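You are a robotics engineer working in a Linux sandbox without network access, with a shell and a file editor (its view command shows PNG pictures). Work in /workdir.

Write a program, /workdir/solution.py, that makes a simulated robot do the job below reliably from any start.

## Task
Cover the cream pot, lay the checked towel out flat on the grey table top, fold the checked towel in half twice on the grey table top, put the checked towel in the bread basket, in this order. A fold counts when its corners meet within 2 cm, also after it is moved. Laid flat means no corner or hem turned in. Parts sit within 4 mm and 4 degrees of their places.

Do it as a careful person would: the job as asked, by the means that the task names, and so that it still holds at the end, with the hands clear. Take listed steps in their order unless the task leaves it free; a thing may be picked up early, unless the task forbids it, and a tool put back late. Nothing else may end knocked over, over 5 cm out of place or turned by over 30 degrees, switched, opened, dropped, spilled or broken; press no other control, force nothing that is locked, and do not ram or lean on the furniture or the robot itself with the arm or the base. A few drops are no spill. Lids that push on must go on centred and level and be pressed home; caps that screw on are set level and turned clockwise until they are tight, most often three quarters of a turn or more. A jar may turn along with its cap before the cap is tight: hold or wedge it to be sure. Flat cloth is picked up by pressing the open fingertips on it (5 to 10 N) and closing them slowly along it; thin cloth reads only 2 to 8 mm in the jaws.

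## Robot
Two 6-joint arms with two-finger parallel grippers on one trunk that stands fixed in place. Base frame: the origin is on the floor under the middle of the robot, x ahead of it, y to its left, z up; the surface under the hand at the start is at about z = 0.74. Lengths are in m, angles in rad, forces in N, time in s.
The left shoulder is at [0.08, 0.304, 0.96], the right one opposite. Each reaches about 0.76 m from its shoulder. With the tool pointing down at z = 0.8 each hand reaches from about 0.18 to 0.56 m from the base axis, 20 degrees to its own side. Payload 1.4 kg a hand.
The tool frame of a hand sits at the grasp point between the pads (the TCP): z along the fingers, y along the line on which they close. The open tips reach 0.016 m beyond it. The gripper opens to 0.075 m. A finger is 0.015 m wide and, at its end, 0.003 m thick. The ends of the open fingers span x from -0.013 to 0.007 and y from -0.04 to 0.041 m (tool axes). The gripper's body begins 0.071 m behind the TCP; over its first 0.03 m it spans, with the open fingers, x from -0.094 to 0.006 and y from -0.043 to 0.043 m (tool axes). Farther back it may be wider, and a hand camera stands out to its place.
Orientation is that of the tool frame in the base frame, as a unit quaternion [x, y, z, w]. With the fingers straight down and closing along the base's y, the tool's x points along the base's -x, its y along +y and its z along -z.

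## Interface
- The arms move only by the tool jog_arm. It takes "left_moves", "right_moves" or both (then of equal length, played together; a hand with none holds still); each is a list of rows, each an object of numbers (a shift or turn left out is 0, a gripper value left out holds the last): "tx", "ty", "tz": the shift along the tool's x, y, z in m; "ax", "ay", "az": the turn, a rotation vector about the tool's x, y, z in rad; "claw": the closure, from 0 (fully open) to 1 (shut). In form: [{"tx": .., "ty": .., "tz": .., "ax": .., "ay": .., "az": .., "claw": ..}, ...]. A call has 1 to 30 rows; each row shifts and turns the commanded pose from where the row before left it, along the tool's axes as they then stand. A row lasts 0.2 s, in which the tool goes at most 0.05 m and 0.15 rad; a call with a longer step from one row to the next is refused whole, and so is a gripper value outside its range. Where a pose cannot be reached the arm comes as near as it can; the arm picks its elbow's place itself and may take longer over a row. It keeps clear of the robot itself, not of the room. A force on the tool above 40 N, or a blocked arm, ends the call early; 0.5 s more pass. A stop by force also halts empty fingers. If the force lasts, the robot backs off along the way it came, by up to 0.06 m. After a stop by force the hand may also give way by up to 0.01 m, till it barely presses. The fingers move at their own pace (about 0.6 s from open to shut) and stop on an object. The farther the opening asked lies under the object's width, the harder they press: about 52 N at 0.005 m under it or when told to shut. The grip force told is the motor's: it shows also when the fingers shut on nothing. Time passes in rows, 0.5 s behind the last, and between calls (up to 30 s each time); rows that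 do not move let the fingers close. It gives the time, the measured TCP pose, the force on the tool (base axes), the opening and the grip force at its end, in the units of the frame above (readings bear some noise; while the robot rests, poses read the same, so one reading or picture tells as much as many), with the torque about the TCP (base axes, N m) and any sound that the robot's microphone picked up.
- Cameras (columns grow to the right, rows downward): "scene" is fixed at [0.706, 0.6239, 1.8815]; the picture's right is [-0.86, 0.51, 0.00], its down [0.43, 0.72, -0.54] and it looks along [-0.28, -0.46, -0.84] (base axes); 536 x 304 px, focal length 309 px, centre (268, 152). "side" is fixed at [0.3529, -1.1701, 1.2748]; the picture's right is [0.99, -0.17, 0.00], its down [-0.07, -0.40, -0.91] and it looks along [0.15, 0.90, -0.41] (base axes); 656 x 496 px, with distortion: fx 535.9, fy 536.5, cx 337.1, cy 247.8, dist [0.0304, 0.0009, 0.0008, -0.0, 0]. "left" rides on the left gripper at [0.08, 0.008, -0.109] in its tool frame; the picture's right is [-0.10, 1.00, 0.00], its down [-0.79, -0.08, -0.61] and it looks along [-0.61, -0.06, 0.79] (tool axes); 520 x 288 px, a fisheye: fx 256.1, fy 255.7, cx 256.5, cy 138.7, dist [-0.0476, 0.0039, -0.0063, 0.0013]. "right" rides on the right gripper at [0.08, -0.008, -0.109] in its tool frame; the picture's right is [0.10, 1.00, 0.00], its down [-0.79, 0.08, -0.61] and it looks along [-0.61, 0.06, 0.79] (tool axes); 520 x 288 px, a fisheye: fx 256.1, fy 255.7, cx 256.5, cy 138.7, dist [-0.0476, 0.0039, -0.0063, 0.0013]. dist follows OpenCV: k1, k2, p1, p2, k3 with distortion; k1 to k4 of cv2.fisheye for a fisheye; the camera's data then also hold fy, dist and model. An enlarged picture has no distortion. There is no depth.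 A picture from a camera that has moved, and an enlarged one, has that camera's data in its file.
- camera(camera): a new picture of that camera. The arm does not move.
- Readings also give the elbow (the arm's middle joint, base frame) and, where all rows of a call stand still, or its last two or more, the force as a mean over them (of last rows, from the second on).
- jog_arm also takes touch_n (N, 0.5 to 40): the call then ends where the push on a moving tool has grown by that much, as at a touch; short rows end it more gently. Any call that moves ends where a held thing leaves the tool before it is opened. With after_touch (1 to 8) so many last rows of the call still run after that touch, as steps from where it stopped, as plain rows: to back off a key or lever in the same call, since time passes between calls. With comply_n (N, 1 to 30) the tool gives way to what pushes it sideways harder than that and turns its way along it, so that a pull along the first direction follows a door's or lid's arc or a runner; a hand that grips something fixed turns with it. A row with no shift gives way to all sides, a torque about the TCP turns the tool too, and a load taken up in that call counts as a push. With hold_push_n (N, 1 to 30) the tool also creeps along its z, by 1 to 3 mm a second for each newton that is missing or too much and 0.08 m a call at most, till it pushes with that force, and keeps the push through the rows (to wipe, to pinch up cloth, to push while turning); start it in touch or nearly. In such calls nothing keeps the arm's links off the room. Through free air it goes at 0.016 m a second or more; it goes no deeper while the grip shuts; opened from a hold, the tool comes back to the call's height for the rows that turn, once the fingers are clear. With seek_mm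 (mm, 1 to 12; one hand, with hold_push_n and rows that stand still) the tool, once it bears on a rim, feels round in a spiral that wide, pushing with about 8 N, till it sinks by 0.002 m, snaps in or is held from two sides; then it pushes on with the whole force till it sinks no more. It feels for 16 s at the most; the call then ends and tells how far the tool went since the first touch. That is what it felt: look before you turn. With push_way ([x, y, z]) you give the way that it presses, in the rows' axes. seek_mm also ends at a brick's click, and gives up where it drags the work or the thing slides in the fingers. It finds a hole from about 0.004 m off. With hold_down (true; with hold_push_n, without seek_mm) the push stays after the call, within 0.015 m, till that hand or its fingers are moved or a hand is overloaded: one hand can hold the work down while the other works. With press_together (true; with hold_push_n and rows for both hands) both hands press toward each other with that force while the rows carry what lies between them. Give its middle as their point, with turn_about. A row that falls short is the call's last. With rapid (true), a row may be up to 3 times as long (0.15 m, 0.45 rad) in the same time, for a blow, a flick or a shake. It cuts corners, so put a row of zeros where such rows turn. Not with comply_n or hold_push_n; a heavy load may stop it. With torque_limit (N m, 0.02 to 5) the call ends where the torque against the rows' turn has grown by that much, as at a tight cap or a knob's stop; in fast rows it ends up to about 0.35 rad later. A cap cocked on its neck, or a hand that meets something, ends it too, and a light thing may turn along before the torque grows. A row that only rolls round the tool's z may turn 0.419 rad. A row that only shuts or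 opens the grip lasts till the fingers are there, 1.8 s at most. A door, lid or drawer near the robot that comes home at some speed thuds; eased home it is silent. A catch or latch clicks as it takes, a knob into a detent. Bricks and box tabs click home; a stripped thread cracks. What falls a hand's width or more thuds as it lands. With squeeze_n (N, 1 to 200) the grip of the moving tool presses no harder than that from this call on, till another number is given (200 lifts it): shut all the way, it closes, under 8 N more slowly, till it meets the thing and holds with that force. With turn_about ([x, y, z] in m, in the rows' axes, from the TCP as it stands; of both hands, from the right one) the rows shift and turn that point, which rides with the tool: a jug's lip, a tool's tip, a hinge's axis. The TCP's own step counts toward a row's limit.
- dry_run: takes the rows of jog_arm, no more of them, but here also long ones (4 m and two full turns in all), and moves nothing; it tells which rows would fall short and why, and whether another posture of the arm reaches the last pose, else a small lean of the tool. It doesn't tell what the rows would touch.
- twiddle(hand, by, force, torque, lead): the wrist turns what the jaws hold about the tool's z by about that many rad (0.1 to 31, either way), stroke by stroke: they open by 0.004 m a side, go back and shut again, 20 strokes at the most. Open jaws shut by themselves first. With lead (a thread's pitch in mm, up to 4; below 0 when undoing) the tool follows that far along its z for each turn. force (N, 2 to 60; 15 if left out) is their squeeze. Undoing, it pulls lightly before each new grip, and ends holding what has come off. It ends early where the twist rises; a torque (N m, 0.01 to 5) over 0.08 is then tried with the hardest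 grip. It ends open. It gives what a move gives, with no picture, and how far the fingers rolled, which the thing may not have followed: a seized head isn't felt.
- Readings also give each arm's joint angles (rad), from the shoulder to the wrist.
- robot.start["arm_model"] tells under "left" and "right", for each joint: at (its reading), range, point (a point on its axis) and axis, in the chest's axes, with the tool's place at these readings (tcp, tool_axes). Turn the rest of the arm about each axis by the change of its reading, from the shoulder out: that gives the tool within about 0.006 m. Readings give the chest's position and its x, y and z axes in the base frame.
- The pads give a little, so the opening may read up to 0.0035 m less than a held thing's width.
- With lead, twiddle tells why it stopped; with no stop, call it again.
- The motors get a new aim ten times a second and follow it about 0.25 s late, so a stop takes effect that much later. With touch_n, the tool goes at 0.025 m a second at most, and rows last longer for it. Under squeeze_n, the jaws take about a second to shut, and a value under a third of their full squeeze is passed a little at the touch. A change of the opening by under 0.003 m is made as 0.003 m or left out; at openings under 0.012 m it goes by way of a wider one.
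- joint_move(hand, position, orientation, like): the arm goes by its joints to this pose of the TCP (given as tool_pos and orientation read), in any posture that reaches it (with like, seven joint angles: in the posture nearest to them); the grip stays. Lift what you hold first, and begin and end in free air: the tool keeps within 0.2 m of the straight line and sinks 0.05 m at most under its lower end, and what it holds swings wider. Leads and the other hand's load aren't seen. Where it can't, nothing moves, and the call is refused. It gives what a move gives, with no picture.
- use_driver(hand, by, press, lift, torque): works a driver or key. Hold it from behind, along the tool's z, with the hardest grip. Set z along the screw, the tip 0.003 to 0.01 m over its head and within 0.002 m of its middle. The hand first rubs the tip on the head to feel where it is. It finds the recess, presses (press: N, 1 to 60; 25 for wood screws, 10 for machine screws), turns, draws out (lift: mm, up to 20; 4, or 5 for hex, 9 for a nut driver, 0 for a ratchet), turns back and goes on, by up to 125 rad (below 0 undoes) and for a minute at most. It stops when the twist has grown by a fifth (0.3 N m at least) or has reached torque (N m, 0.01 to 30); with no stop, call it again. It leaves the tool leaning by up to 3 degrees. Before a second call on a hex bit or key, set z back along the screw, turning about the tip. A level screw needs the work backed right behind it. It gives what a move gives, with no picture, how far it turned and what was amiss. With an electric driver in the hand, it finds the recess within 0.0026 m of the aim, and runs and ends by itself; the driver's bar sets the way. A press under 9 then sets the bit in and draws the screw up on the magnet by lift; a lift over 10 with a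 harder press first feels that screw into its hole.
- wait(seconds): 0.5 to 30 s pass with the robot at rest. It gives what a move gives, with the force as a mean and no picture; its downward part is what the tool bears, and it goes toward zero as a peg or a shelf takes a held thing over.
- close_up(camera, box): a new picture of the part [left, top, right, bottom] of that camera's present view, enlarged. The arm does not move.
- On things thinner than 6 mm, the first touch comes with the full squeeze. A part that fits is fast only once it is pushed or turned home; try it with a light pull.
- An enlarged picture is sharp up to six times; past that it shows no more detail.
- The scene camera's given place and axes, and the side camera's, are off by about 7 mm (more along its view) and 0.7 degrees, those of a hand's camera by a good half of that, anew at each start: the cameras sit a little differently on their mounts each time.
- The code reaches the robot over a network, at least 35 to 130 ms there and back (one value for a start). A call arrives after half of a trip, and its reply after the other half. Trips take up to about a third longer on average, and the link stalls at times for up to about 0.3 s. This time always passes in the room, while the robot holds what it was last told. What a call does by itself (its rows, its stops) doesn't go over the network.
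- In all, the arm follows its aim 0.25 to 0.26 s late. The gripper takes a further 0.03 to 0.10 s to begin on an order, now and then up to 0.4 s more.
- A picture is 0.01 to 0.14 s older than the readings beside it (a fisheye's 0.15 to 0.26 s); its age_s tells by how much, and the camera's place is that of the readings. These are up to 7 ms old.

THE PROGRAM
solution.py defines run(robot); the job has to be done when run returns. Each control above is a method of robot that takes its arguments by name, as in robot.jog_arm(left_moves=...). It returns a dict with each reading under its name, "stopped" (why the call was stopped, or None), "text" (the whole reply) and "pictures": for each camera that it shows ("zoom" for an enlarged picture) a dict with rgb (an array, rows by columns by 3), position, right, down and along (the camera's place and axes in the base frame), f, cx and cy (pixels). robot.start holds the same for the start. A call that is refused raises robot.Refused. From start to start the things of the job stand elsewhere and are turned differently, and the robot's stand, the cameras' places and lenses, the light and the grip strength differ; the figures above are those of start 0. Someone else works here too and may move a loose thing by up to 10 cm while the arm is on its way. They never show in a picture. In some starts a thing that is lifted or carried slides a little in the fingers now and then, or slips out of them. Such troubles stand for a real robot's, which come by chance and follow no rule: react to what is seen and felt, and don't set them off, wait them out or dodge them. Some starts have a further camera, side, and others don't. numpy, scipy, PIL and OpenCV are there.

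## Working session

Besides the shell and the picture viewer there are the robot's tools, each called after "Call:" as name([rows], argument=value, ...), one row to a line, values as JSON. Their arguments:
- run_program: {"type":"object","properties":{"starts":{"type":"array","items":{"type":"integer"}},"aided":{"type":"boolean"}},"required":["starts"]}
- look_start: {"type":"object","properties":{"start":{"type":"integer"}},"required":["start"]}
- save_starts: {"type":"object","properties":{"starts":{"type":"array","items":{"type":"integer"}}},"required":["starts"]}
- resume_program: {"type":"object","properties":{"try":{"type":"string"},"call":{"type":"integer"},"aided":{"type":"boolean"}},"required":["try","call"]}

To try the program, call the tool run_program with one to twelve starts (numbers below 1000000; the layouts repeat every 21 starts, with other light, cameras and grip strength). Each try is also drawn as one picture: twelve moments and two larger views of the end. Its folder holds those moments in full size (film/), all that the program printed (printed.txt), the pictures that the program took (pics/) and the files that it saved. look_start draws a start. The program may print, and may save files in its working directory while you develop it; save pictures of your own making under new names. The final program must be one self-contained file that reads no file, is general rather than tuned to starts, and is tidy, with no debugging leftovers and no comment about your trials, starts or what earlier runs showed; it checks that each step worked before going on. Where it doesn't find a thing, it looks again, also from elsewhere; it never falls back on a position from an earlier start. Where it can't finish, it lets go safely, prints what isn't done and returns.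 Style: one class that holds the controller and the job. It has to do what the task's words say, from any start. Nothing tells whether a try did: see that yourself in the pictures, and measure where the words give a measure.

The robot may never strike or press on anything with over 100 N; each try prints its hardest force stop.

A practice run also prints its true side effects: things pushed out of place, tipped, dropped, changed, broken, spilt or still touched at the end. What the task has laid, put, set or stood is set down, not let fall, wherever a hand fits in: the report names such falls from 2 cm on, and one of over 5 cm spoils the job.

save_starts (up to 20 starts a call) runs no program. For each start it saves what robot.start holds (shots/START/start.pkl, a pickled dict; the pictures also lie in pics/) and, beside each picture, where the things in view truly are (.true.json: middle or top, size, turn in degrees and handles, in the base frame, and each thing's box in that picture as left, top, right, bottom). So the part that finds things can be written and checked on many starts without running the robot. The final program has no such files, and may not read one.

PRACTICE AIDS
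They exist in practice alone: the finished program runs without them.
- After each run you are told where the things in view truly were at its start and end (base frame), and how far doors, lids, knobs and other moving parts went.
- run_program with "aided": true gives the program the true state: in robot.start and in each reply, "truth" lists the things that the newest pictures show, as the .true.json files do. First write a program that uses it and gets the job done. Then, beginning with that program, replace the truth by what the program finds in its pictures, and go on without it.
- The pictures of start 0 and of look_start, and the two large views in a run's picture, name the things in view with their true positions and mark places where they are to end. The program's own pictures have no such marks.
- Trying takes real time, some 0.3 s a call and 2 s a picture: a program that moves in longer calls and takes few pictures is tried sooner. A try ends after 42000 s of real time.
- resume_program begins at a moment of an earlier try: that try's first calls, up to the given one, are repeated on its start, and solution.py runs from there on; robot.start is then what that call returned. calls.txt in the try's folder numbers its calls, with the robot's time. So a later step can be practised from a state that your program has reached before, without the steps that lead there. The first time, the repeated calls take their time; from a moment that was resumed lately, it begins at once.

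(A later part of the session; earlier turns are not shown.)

```bash
cd /workdir; ls; ls src tmp | head -150; wc -l src/*.py; cat build.sh
```

```text
__pycache__
build.sh
dev.py
mont.py
pics
runs
shots
solution.py
src
src_010
src_013
src_old
start0
tmp
src:
00_head.py
10_motion.py
20_camera.py
30_sight.py
40_towel.py
50_fold.py
devtail.py

tmp:
ba.py
ba0.pkl
ba1.pkl
ba2.py
ba3.py
base.py
cur.py
d1.py
e1.py
e2.py
e3.py
e4.py
g1.py
h1.py
j.py
k1.py
k2.py
kin0.py
kin1.py
lay.py
ls_truth.py
m.png
m1.png
m2.png
ovl.py
p1.py
p2.py
p3.py
p4.py
p5.py
p6.py
p7.py
q1.py
q2.py
q3.py
q4.py
sub.py
t_cal.py
t_peak.py
truth.txt
z.py
  173 src/00_head.py
  172 src/10_motion.py
  111 src/20_camera.py
   88 src/30_sight.py
  236 src/40_towel.py
   91 src/50_fold.py
   32 src/devtail.py
  903 total
#!/bin/bash
cd /workdir; cat src/[0-9]*.py src/devtail.py "$@" > solution.py; python3 -m py_compile solution.py; date
```

```bash
cd /workdir; cat src/00_head.py src/10_motion.py
```

```text
"""Cover the cream pot, lay the towel out flat, fold it twice and put it in the bread basket.

A place of a hand is six numbers: x, y, z of its fingertips, the heading (the way its camera
faces, seen from above) and the lean of the fingers toward that heading and to the left of it.
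"""
import itertools
from types import SimpleNamespace

import cv2
import numpy as np
from scipy import ndimage
from scipy.optimize import least_squares
from scipy.spatial.transform import Rotation

HANDS = ("left", "right")
OTHER = {"left": "right", "right": "left"}
SIDE = {"left": 1.0, "right": -1.0}
UP = np.array([0.0, 0.0, 1.0])

# The robot.
SHOULDER = {"left": np.array([0.06, 0.3, 0.96]), "right": np.array([0.06, -0.3, 0.96])}
SHOULDER_OUT, UPPER_ARM, FOREARM, FOREARM_BEND, WRIST = 0.02, 0.264, 0.2522, 0.2402, 0.074
WRIST_TO_TCP = np.array([0.044, 0.0, 0.1663])
JOINT_LOW = np.array([-2.4, -1.4, 0.78, -1.42, -1.4, -1.95])
JOINT_HIGH = np.array([2.4, 1.95, 2.95, 1.42, 1.4, 1.95])
POINTING_DOWN = np.diag([-1.0, 1.0, -1.0])
FULL_OPENING = 0.075
FINGERTIP = np.array([0.003, 0.0, 0.016])
BULGES = np.array([[0.085, 0.0, -0.16], [0.085, 0.0, -0.11], [0.0, 0.06, -0.055], [0.0, -0.06, -0.055], [-0.044, 0.0, -0.24]])
UNDERSIDE = np.array([[x, y, z] for x, z in ((-0.094, -0.071), (-0.06, -0.065), (-0.03, -0.025), (0.0, -0.071), (0.1, -0.11))
                      for y in (-0.04, 0.0, 0.04)])
TRUNK_FRONT, TRUNK_TOP = 0.18, 0.93
WIDE_BOX = [90, 0, 430, 200]
FINGER_PEAKS = np.array([[0.0055, -0.0397, 0.016], [0.0055, 0.0397, 0.016]])

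# The things.
TABLE_Z = 0.74
TOWEL_LONG, TOWEL_SHORT = 0.47, 0.33
INSET, RIDGE = 0.021, 0.033
BASKET_HALF, BASKET_TOP = np.array([0.1525, 0.1175]), 0.785
TABLE_HALF = np.array([0.345, 0.595])

# The map of the table: a grid of points in the base frame.
CELL = 0.002
GRID = np.stack(np.meshgrid(np.arange(0, 1, CELL), np.arange(-0.9, 0.9, CELL), indexing="ij"), -1)


def turn(vector):
    """Rotation matrix of a rotation vector."""
    return cv2.Rodrigues(np.asarray(vector, float))[0]


def turn_between(first, second):
    """Rotation vector, in the axes of the first orientation, that leads to the second."""
    return Rotation.from_matrix(first.T @ second).as_rotvec()


def norm(vectors):
    return np.linalg.norm(vectors, axis=-1)


def unit(vectors):
    return vectors / (norm(vectors)[..., None] + 1e-12)


def bearing(vector):
    return np.arctan2(vector[1], vector[0])


def way(angle):
    return np.array([np.cos(angle), np.sin(angle)])


def wrap(angle):
    return (angle + np.pi) % (2 * np.pi) - np.pi


def at_height(points, z):
    points = np.asarray(points, float)[..., :2]
    return np.concatenate([points, np.full(points.shape[:-1] + (1,), z)], -1)


def across(vector):
    return np.array([-vector[1], vector[0]])


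def place_at(point, height, heading, lean=0.0, cant=0.0):
    """The place at some height over a point of the table."""
    return np.r_[point[:2], TABLE_Z + height, heading, lean, cant]


def shifted(place, step=(0, 0), rise=0.0):
    return place + np.r_[step, rise, 0, 0, 0]


def disc(radius):
    """A round window on the map."""
    return cv2.getStructuringElement(cv2.MORPH_ELLIPSE, (2 * round(radius / CELL) + 1,) * 2)


def on_map(values, points):
    return ndimage.map_coordinates(values, np.moveaxis((points - GRID[0, 0]) / CELL, -1, 0), order=0)


def tool_pose(hand, joints):
    """Forward kinematics: position and axes of the tool."""
    swing, shoulder, elbow, pitch, sideways, roll = joints
    slopes = np.array([shoulder, shoulder + elbow - FOREARM_BEND, shoulder + elbow + pitch])
    links = np.array([UPPER_ARM, FOREARM, WRIST])
    plane = turn(swing * UP)
    axes = plane @ turn([0, slopes[2], 0]) @ turn([-sideways, 0, 0]) @ turn(roll * UP)
    wrist = plane @ [SHOULDER_OUT + links @ np.sin(slopes), 0, links @ np.cos(slopes)]
    return SHOULDER[hand] + wrist + axes @ WRIST_TO_TCP, axes


def joint_angles(hand, position, axes):
    """Inverse kinematics; beyond its reach the arm comes out straight."""
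    wrist = position - axes @ WRIST_TO_TCP - SHOULDER[hand]
    swing = bearing(wrist)
    local = turn(-swing * UP) @ axes
    slope = np.arctan2(local[0, 2], local[2, 2]) % (2 * np.pi)
    unrolled = np.array([np.cos(slope), 0, -np.sin(slope)]) @ local
    out = np.hypot(*wrist[:2]) - SHOULDER_OUT - WRIST * np.sin(slope)
    high = wrist[2] - WRIST * np.cos(slope)
    bend = np.arccos(np.clip((out**2 + high**2 - UPPER_ARM**2 - FOREARM**2) / (2 * UPPER_ARM * FOREARM), -1, 1))
    shoulder = np.arctan2(out, high) - np.arctan2(FOREARM * np.sin(bend), UPPER_ARM + FOREARM * np.cos(bend))
    elbow = bend + FOREARM_BEND
    return np.array([swing, shoulder, elbow, slope - shoulder - elbow,
                     np.arcsin(np.clip(local[1, 2], -1, 1)), -bearing(unrolled)])


def project(view, points):
    """Pixels at which points of the room appear in a view; points behind it land far outside."""
    x, y, z = np.moveaxis((np.asarray(points, float) - view["position"]) @ view["axes"], -1, 0)
    if view.get("model") == "fisheye":
        radius = np.hypot(x, y) + 1e-9
        angle = np.minimum(np.arctan2(radius, z), 1.4)
        scale = angle * np.polyval([*view["dist"][::-1], 1], angle**2) / radius
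    else:
        scale = 1 / np.maximum(z, 1e-3)
    return np.stack([view["cx"] + view["f"] * x * scale, view["cy"] + view.get("fy", view["f"]) * y * scale], -1) - 0.5


def sight_lines(view, pixels):
    """Unit directions, in the camera's axes, in which pixels look."""
    flat = (np.asarray(pixels, float) + 0.5 - [view["cx"], view["cy"]]) / [view["f"], view.get("fy", view["f"])]
    radius = norm(flat)[..., None]
    angle = np.arctan(radius)
    if view.get("model") == "fisheye":
        for _ in range(8):
            angle = radius / np.polyval([*view["dist"][::-1], 1], angle**2)
    return np.concatenate([unit(flat) * np.sin(angle), np.cos(angle)], -1)


class TowelJob:
    """The controller of both arms and the job that it does with them."""

    def __init__(self, robot):
        self.robot = robot
        self.state = robot.start
        self.joint_error = {hand: np.zeros(6) for hand in HANDS}
        self.base_error = {hand: np.zeros(3) for hand in HANDS}
        self.aimed = {hand: self.reading(hand) for hand in HANDS}
        self.place = {hand: np.r_[position + axes @ FINGERTIP, bearing(-axes[:, 0]), 0, 0]
                      for hand, (position, axes) in self.aimed.items()}
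        self.table_middle, self.table_turn, self.pot, self.basket = None, 0.0, None, None
        self.told_mount, self.mount, self.backward, self.likeness = {}, {}, {}, {}
        for hand, (position, axes) in self.aimed.items():
            picture = robot.start["pictures"][hand]
            self.told_mount[hand] = self.mount[hand] = (
                (picture["position"] - position) @ axes,
                axes.T @ np.c_[picture["right"], picture["down"], picture["along"]])

    def reading(self, hand):
        return (np.array(self.state[hand + "_tool_pos"]),
                Rotation.from_quat(self.state[hand + "_orientation"]).as_matrix())

    def opening(self, hand):
        return self.state[hand + "_grip_width"]

    def corrected(self, hand, position, axes, sign=1):
        """The true pose for a reading of the tool or, with sign -1, the reading for a true pose."""
        shift = self.base_error[hand]
        joints = joint_angles(hand, position - shift * (sign < 0), axes)
        moved, axes = tool_pose(hand, joints + sign * self.joint_error[hand])
        return position + moved - tool_pose(hand, joints)[0] + sign * shift, axes

    def pose(self, hand):
        return self.corrected(hand, *self.reading(hand))

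    def fingertips(self, hand):
        position, axes = self.pose(hand)
        return position + axes @ FINGERTIP

    def in_reach(self, hand, point, axes):
        """Whether the fingertips can be at a point with the joints in range and the hand clear of things."""
        position = point - axes @ FINGERTIP - self.base_error[hand]
        joints = joint_angles(hand, position, axes) - self.joint_error[hand]
        bulges = position + BULGES @ axes.T
        underside = np.maximum(point, [-9, -9, TABLE_Z]) + (UNDERSIDE - FINGERTIP) @ axes.T
        return bool((joints > JOINT_LOW).all() and (joints < JOINT_HIGH).all()
                    and (bulges[:, 0] + np.maximum(bulges[:, 2] - TRUNK_TOP, 0) > TRUNK_FRONT).all()
                    and (underside[:, 2] > self.skyline(underside)).all())

    def skyline(self, points):
        """How high the covered pot and the basket's rim stand at some points, with a margin."""
        heights = np.zeros(len(points))
        if self.pot is not None:
            heights = np.interp(norm(points[:, :2] - self.pot[:2]), [0.025, 0.05, 0.07], [0.845, 0.822, 0.7])
        if self.basket is not None:
            heights = np.maximum(heights, (abs(self.off_basket(points)) < 0.02) * (BASKET_TOP + 0.005))
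        return heights

    def off_basket(self, points):
        """How far points lie outside the basket's rim, seen from above."""
        along = way(self.basket[2])
        return (abs((points[..., :2] - self.basket[:2]) @ np.c_[along, across(along)]) - BASKET_HALF).max(-1)

    def orientation(self, hand, place, slack=2.0):
        """The tool's axes at a place, tilted by up to slack outward or toward the trunk as the reach needs."""
        axes = turn(place[3] * UP) @ turn([place[5], -place[4], 0]) @ POINTING_DOWN
        outward = np.r_[way(bearing(place[:2] - SHOULDER[hand][:2]) - np.pi / 2), 0]
        for extra in np.arange(0, slack + 0.01, 0.025):
            for tilted in (turn(outward * extra) @ axes, turn([0, min(extra, 0.8), 0]) @ axes):
                if self.in_reach(hand, place[:3], tilted):
                    return tilted
        return None

    def tilt_needed(self, hand, place):
        axes = self.orientation(hand, place)
        return np.inf if axes is None else np.arccos(np.clip(-axes[2, 2], -1, 1))

    def command(self, hand, place):
        """The reading of the tool that puts the hand at a place."""
        axes = self.orientation(hand, place)
        if axes is None:
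            raise RuntimeError(f"the {hand} hand cannot reach {place[:3].round(2)}")
        return self.corrected(hand, place[:3] - axes @ FINGERTIP, axes, -1)

    def move(self, routes, pace=0.048, claw=None, rest=0, **options):
        """Take one or both hands, in step, along lists of places."""
        routes = {hand: np.vstack([self.place[hand], route]) for hand, route in routes.items()}
        legs = np.diff(list(routes.values()), axis=1)
        counts = np.maximum(norm(legs[..., :3]) / pace, norm(legs[..., 3:]) / 0.135).max(0).astype(int) + 1
        marks = np.concatenate([leg + np.arange(1, count + 1) / count for leg, count in enumerate(counts)])
        paths = {}
        for hand, route in routes.items():
            places = np.array([np.interp(marks, range(len(route)), column) for column in route.T]).T
            paths[hand] = [self.command(hand, place) for place in places]
            paths[hand] += paths[hand][-1:] * rest
        for hand, route in routes.items():
            self.place[hand] = route[-1].copy()
        self.follow(paths, claw, **options)

    def follow(self, paths, claw=None, **options):
        """Send poses, in terms of the readings, as rows; claw is one closure or one for each pose."""
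        count = len(next(iter(paths.values())))
        claws = [None] * count if claw is None else np.broadcast_to(claw, count)
        rows = {hand: [] for hand in paths}
        for index in range(count):
            steps = {hand: (path[index][0] - self.aimed[hand][0], turn_between(self.aimed[hand][1], path[index][1]))
                     for hand, path in paths.items()}
            parts = int(max(max(norm(shift) / 0.0498, norm(spin) / 0.148) for shift, spin in steps.values())) + 1
            for hand, (shift, spin) in steps.items():
                for part in range(parts):
                    step = np.r_[shift @ self.aimed[hand][1] @ turn(spin * part / parts), spin] / parts
                    row = dict(zip(("tx", "ty", "tz", "ax", "ay", "az"), step.round(6).tolist()))
                    rows[hand].append(row if claws[index] is None else {**row, "claw": float(claws[index])})
                self.aimed[hand] = paths[hand][index]
        for first in range(0, len(rows[hand]), 30):
            self.state = self.robot.jog_arm(**{hand + "_moves": rows[hand][first:first + 30] for hand in rows}, **options)
            if self.state["stopped"] or "out of reach" in self.state["text"]:
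                for hand in paths:
                    self.take_stock(hand)
                raise RuntimeError(f"a move fell short ({self.state['stopped'] or 'out of reach'})")
        for hand in paths:
            if self.place[hand][2] > TABLE_Z:
                self.track(hand)

    def take_stock(self, hand):
        """Start anew from where a hand has come to rest."""
        axes = self.pose(hand)[1]
        outward = bearing(self.fingertips(hand)[:2] - SHOULDER[hand][:2])
        heading = outward + wrap(bearing(axes[:, 1]) - np.pi / 2 - outward)
        self.aimed[hand] = self.reading(hand)
        self.place[hand] = np.r_[self.fingertips(hand), heading, np.arctan2(axes[:2, 2] @ way(heading), -axes[2, 2]), 0]

    def track(self, hand):
        """Draw the believed command toward the reading: sag and pressing set the two apart unseen."""
        position, axes = self.reading(hand)
        shift, spin = self.aimed[hand][0] - position, turn_between(axes, self.aimed[hand][1])
        self.aimed[hand] = (position + np.clip(0.8 * shift, -0.005, 0.005), axes @ turn(np.clip(0.8 * spin, -0.02, 0.02)))

    def settle(self, hands, within=0.002, tries=3):
        """Make up for the joints' friction till the hands are at their places."""
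        for _ in range(tries):
            paths = {}
            for hand in hands:
                wanted, (position, axes) = self.command(hand, self.place[hand]), self.reading(hand)
                if norm(wanted[0] - position) > within:
                    paths[hand] = [(self.aimed[hand][0] + wanted[0] - position,
                                    wanted[1] @ axes.T @ self.aimed[hand][1])] * 2
            if not paths:
                return
            self.follow(paths)

    def lower(self, steps, **options):
        """Take hands down by a step each in short rows, keeping what settling has made up."""
        shares = np.linspace(0, 1, int(max(map(norm, steps.values())) / 0.012) + 2)[1:]
        paths = {}
        for hand, step in steps.items():
            position, axes = self.aimed[hand]
            self.place[hand][:3] += step
            paths[hand] = [(position + share * step, axes) for share in shares]
        self.follow(paths, **options)

    def lift(self, hands, height, **options):
        self.move({hand: [shifted(self.place[hand], rise=height)] for hand in hands}, **options)

    def grip(self, hands, width, **options):
        self.follow({hand: [self.aimed[hand]] for hand in hands}, 1 - width / FULL_OPENING, **options)

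    def spot(self, ahead, aside):
        """A point on the table, measured from its middle away from the robot and to the left."""
        return self.table_middle + ahead * way(self.table_turn) + aside * across(way(self.table_turn))

    def on_table(self, points):
        """The reverse of spot."""
        return (points[..., :2] - self.table_middle) @ np.c_[way(self.table_turn), across(way(self.table_turn))]

    def station(self, hand, ahead, aside, height, heading=None, lean=0.0):
        """A place over the table; with no heading the hand faces away from its shoulder."""
        point = self.spot(ahead, aside)
        heading = bearing(point - SHOULDER[hand][:2]) if heading is None else self.table_turn + heading
        return place_at(point, height, heading, lean)

    def park(self, hand):
        """Take an empty hand up and out of the other's way."""
        aside = place_at([0.3, 0.42 * SIDE[hand]], 0.28, 0.3 * SIDE[hand], 0.2)
        self.move({hand: [self.raised(hand), aside]}, claw=0)

    def raised(self, hand):
        """The place over a hand at which it is clear of everything on the table."""
        return shifted(self.place[hand], rise=max(TABLE_Z + 0.13 - self.place[hand][2], 0))
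```

```bash
cd /workdir; cat src/20_camera.py src/30_sight.py
```

```text
    # ------------------------------------------------------------------ cameras and their calibration

    def view_of(self, camera, picture):
        """A picture with its camera's pose, corrected if the camera rides on a hand."""
        view = dict(picture, camera=camera, axes=np.c_[picture["right"], picture["down"], picture["along"]])
        if camera in HANDS:
            offset, tilt = self.told_mount[camera]
            axes = Rotation.from_matrix(view["axes"] @ tilt.T).as_matrix()
            view.update(reading=(view["position"] - axes @ offset, axes), opening=self.opening(camera))
            self.locate(view)
        return view

    def locate(self, view):
        position, axes = view["tool"] = self.corrected(view["camera"], *view["reading"])
        offset, tilt = self.mount[view["camera"]]
        view.update(position=position + axes @ offset, axes=axes @ tilt)

    def look(self, camera, box=None):
        if box is None:
            return self.view_of(camera, self.robot.camera(camera=camera)["pictures"][camera])
        return self.view_of(camera, self.robot.close_up(camera=camera, box=box)["pictures"]["zoom"])

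    @staticmethod
    def gripper_in(views):
        """What stays dark in all of a hand's views: its own gripper and the rim of the lens."""
        light = np.percentile([view["rgb"].max(2) for view in views], 80, axis=0)
        return light < 0.62 * np.median(light[:90, 130:390])

    @staticmethod
    def finger_peaks(gripper):
        """The two pixels at which the open fingers end."""
        labels = ndimage.label(gripper)[0]
        rows, columns = np.nonzero(labels[:200, 120:400] == np.bincount(labels[gripper]).argmax())
        peaks = []
        for half in (columns < 140, columns >= 140):
            top = half & (rows <= rows[half].min() + 1)
            peaks.append([120 + columns[top].mean(), rows[half].min() - 0.5])
        return np.array(peaks)

    @staticmethod
    def matches(views, grippers):
        """Rows of two views' numbers and their sight lines to one and the same feature."""
        sift = cv2.SIFT_create(900, contrastThreshold=0.015)
        features = []
        for view in views:
            grey = cv2.resize(cv2.cvtColor(view["rgb"], cv2.COLOR_RGB2GRAY), None, fx=2, fy=2, interpolation=cv2.INTER_CUBIC)
            free = ~ndimage.binary_dilation(grippers[view["camera"]], iterations=5)
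            points, marks = sift.detectAndCompute(grey, cv2.resize(free.astype(np.uint8), None, fx=2, fy=2))
            pixels = (np.array([point.pt for point in points]) - 0.75) / 2
            features.append((sight_lines(view, pixels), np.sqrt(marks / marks.sum(1, keepdims=True))))
        rows = []
        for first, second in itertools.combinations(range(len(views)), 2):
            (lines, marks), (other_lines, other_marks) = features[first], features[second]
            unlike = 1 - marks @ other_marks.T
            best, two = unlike.argmin(1), np.partition(unlike, 1, axis=1)
            sure = np.flatnonzero((two[:, 0] < 0.52 * two[:, 1]) & (unlike.argmin(0)[best] == np.arange(len(best))))
            if len(sure) >= 8:
                rows += [np.r_[first, second, lines[k], other_lines[best[k]]] for k in sure[::len(sure) // 60 + 1]]
        return np.array(rows).reshape(-1, 8)

    def calibrate(self, views):
        """Fit the joints' zero errors and the cameras' mounts so that sight lines to a feature meet.

        Returns the number of features that agree in the end.
        """
        own = {hand: [view for view in views if view["camera"] == hand] for hand in HANDS}
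        grippers = {hand: self.gripper_in(own[hand]) for hand in HANDS}
        peaks = {hand: self.finger_peaks(grippers[hand]) for hand in HANDS}
        pairs = self.matches(views, grippers)
        first, second = pairs[:, :2].astype(int).T
        spread = np.r_[0.005, 0.01, 0.01, 0.05, 0.05, 0.05, [0.02] * 3, [0.003] * 3, [0.005] * 3]

        def misses(guess):
            for hand, errors in zip(HANDS, guess.reshape(2, -1) * spread):
                self.joint_error[hand], self.base_error[hand] = errors[:6], errors[6:9]
                self.mount[hand] = self.told_mount[hand][0] + errors[9:12], self.told_mount[hand][1] @ turn(errors[12:])
            for view in views:
                self.locate(view)
            places, axes = (np.array([view[key] for view in views]) for key in ("position", "axes"))
            one = np.einsum("nij,nj->ni", axes[first], pairs[:, 2:5])
            two = np.einsum("nij,nj->ni", axes[second], pairs[:, 5:8])
            base = unit(places[second] - places[first])
            across = np.cross(base, one)
            return (across * two).sum(1) / np.hypot(norm(across), norm(np.cross(base, two))) * views[0]["f"]

        def cost(guess, scale):
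            miss = misses(guess)
            terms = [0.6 * np.sign(miss) * np.sqrt(np.log1p((miss / scale)**2)), guess]
            for hand in HANDS:
                view = own[hand][0]
                seen = project(view, view["tool"][0] + FINGER_PEAKS @ view["tool"][1].T) - peaks[hand]
                drift = np.mean([view["tool"][0] - view["reading"][0] for view in own[hand]], 0)
                terms += [3 * np.tanh(seen.ravel() / 6) * 2, drift / 0.002]
            return np.concatenate(terms)

        guess = np.zeros(2 * len(spread))
        for scale in (8, 2, 0.6):
            guess = least_squares(cost, guess, args=(scale,), max_nfev=7).x
        return int((abs(misses(guess)) < 1).sum())

    def survey(self):
        """Look over the table from several postures with both hands, and calibrate on these views."""
        views = []
        for x, y, z, heading, lean in ((0.30, 0.30, 1.06, -0.2, 0.25), (0.43, 0.17, 1.07, -0.5, 0.6),
                                       (0.43, 0.14, 0.93, 0.1, 0.3), (0.41, 0.33, 0.93, -0.7, 0.3),
                                       (0.29, 0.22, 0.94, -0.3, 0.35), (0.33, 0.22, 0.99, 0.1, 0.0)):
            self.move({hand: [[x, y * SIDE[hand], z, heading * SIDE[hand], lean, 0]] for hand in HANDS}, claw=0, rest=2)
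            views += [self.look(hand) for hand in HANDS]
        self.calibrate(views)
        return views

    # ------------------------------------------------------------------ seeing the towel

    def hidden(self, view):
        """The pixels of a hand's view that show its own gripper or the pot."""
        height, width = view["rgb"].shape[:2]
        position, axes = view["tool"]
        lines = sight_lines(view, np.stack(np.meshgrid(np.arange(width), np.arange(height)), -1)) @ view["axes"].T @ axes
        lens = (view["position"] - position) @ axes
        hits = lens + lines * (FINGERTIP[2] - lens[2]) / np.maximum(lines[..., 2:], 0.01)
        back, aside = 0.01 - hits[..., 0], abs(hits[..., 1]) - view["opening"] / 2
        mask = ((back > 0) & (aside > -0.004 - 0.1 * back) & (aside < 0.007 + 0.8 * back) | (back > 0.09)).astype(np.uint8)
        if self.pot is not None:
            ring = self.pot[:2] + 0.046 * way(np.linspace(0, 2 * np.pi, 16)).T
            pixels = project(view, np.vstack([at_height(ring, TABLE_Z), at_height(ring, TABLE_Z + 0.095)]))
            if abs(pixels).max() < 2000:
                cv2.fillConvexPoly(mask, cv2.convexHull(pixels.astype(np.int32)), 1)
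        return mask

    def from_above(self, views):
        """A map of the table's log colours, less those of its bare top, and where they were seen."""
        points = at_height(GRID, TABLE_Z)
        inside = (abs(self.on_table(GRID)) < TABLE_HALF + 0.03).all(-1)
        colours, nearest = np.zeros(points.shape, np.float32), np.full(inside.shape, 0.8)
        for view in views:
            pixels = project(view, points).astype(np.float32)
            logs = np.log(cv2.GaussianBlur(view["rgb"].astype(np.float32), (0, 0), 1.2) + 6)
            logs = cv2.remap(logs, pixels, None, cv2.INTER_LINEAR, borderMode=cv2.BORDER_REPLICATE)
            seen = inside & (cv2.remap(1 - self.hidden(view), pixels, None, cv2.INTER_NEAREST) > 0)
            seen &= logs.max(-1) > np.median(logs[seen]) - 0.9
            blue = logs[..., 2] - logs[..., 0]
            change = cv2.blur(abs(blue - cv2.blur(blue, (15, 15))), (9, 9))
            bare = seen & (change <= np.percentile(change[seen], 15))
            distance = norm(points - view["position"])
            better = seen & (distance < nearest)
            colours[better], nearest[better] = logs[better] - np.median(logs[bare], axis=0), distance[better]
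        return colours, nearest < 0.8

    def towel_in(self, views):
        """The towel's outline on the map, with its area, its corners and the lie of its checks."""
        colours, seen = self.from_above(views)
        tint, blue = colours @ [0.75, -2, 1.25], colours @ [-1, 0, 1]
        stripes = cv2.morphologyEx(((tint > 0.05) & (blue > 0.02)).astype(np.uint8), cv2.MORPH_OPEN, disc(0.002))
        white = (blue < -0.04) & (blue > -0.3) & (colours[..., 0] > -0.1) & (cv2.dilate(stripes, disc(0.016)) > 0)
        white &= (abs(self.on_table(GRID)) < TABLE_HALF - 0.004).all(-1)
        mask = cv2.morphologyEx(stripes, cv2.MORPH_CLOSE, disc(0.014)) | white
        mask = cv2.morphologyEx(cv2.morphologyEx(mask, cv2.MORPH_CLOSE, disc(0.004)), cv2.MORPH_OPEN, disc(0.002))
        labels = ndimage.label(ndimage.binary_fill_holes(mask))[0]
        votes = np.bincount(labels[(blue > 0.3) & (labels > 0)], minlength=1)
        if votes.max() < 40:
            raise RuntimeError("the towel is not in view")
        mask = labels == votes.argmax()
        along, both, aside = (ndimage.gaussian_filter(np.clip(tint, -0.1, 0.3), 2.5, order) for order in ((2, 0), (1, 1), (0, 2)))
        bend = (along - aside + 2j * both) * mask
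        weave = ndimage.gaussian_filter(bend**2, 6) / (ndimage.gaussian_filter(abs(bend)**2, 6) + 1e-7)
        towel = SimpleNamespace(mask=mask, seen=seen, colours=colours, weave=weave, points=GRID[mask],
                                area=mask.sum() * CELL**2 / (TOWEL_LONG * TOWEL_SHORT))
        towel.corners = self.corners_of(towel)
        return towel

    def corners_of(self, towel):
        """The points of an outline, each with its tip, the way into the cloth and how like a hemmed corner it is."""
        window = disc(0.03).astype(np.float32)
        share = cv2.filter2D((towel.mask | ~towel.seen).astype(np.float32), -1, window / window.sum())
        share = np.where(towel.mask & ~ndimage.binary_erosion(towel.mask), share, 1)
        corners = []
        for index in np.argwhere((share < 0.39) & (share == ndimage.minimum_filter(share, 21))):
            tip = GRID[tuple(index)]
            inward = unit(towel.points[norm(towel.points - tip) < 0.04].mean(0) - tip)
            weave = on_map(towel.weave, tip + np.outer([0.025, 0.04, 0.055], inward)).mean()
            likeness = -(weave * np.exp(-4j * bearing(inward))).real - 10 * max(abs(share[tuple(index)] - 0.26) - 0.02, 0)
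            free = self.off_basket(tip) > 0.025 and (abs(self.on_table(tip + 0.02 * inward)) < TABLE_HALF).all()
            if free and all(norm(corner.tip - tip) > 0.02 for corner in corners):
                corners.append(SimpleNamespace(tip=tip, inward=inward, likeness=likeness))
        return corners

    def overlook(self, hands=HANDS, aside=None):
        """Look across the working part of the table, each hand from its own side."""
        aside = self.centre if aside is None else aside
        places = {hand: self.station(hand, -0.19, aside + 0.22 * SIDE[hand], 0.3, -1.4 * SIDE[hand]) for hand in hands}
        self.move({hand: [self.raised(hand), places[hand]] for hand in hands}, claw=0, rest=2)
        return self.towel_in([self.look(hand, WIDE_BOX) for hand in hands])

    @staticmethod
    def rectangle_of(towel):
        """The corners of the rectangle round the towel, and how far the cloth stays off each."""
        box = cv2.boxPoints(cv2.minAreaRect(towel.points.astype(np.float32))).astype(float)
        return box, np.array([norm(towel.points - corner).min() for corner in box])
```

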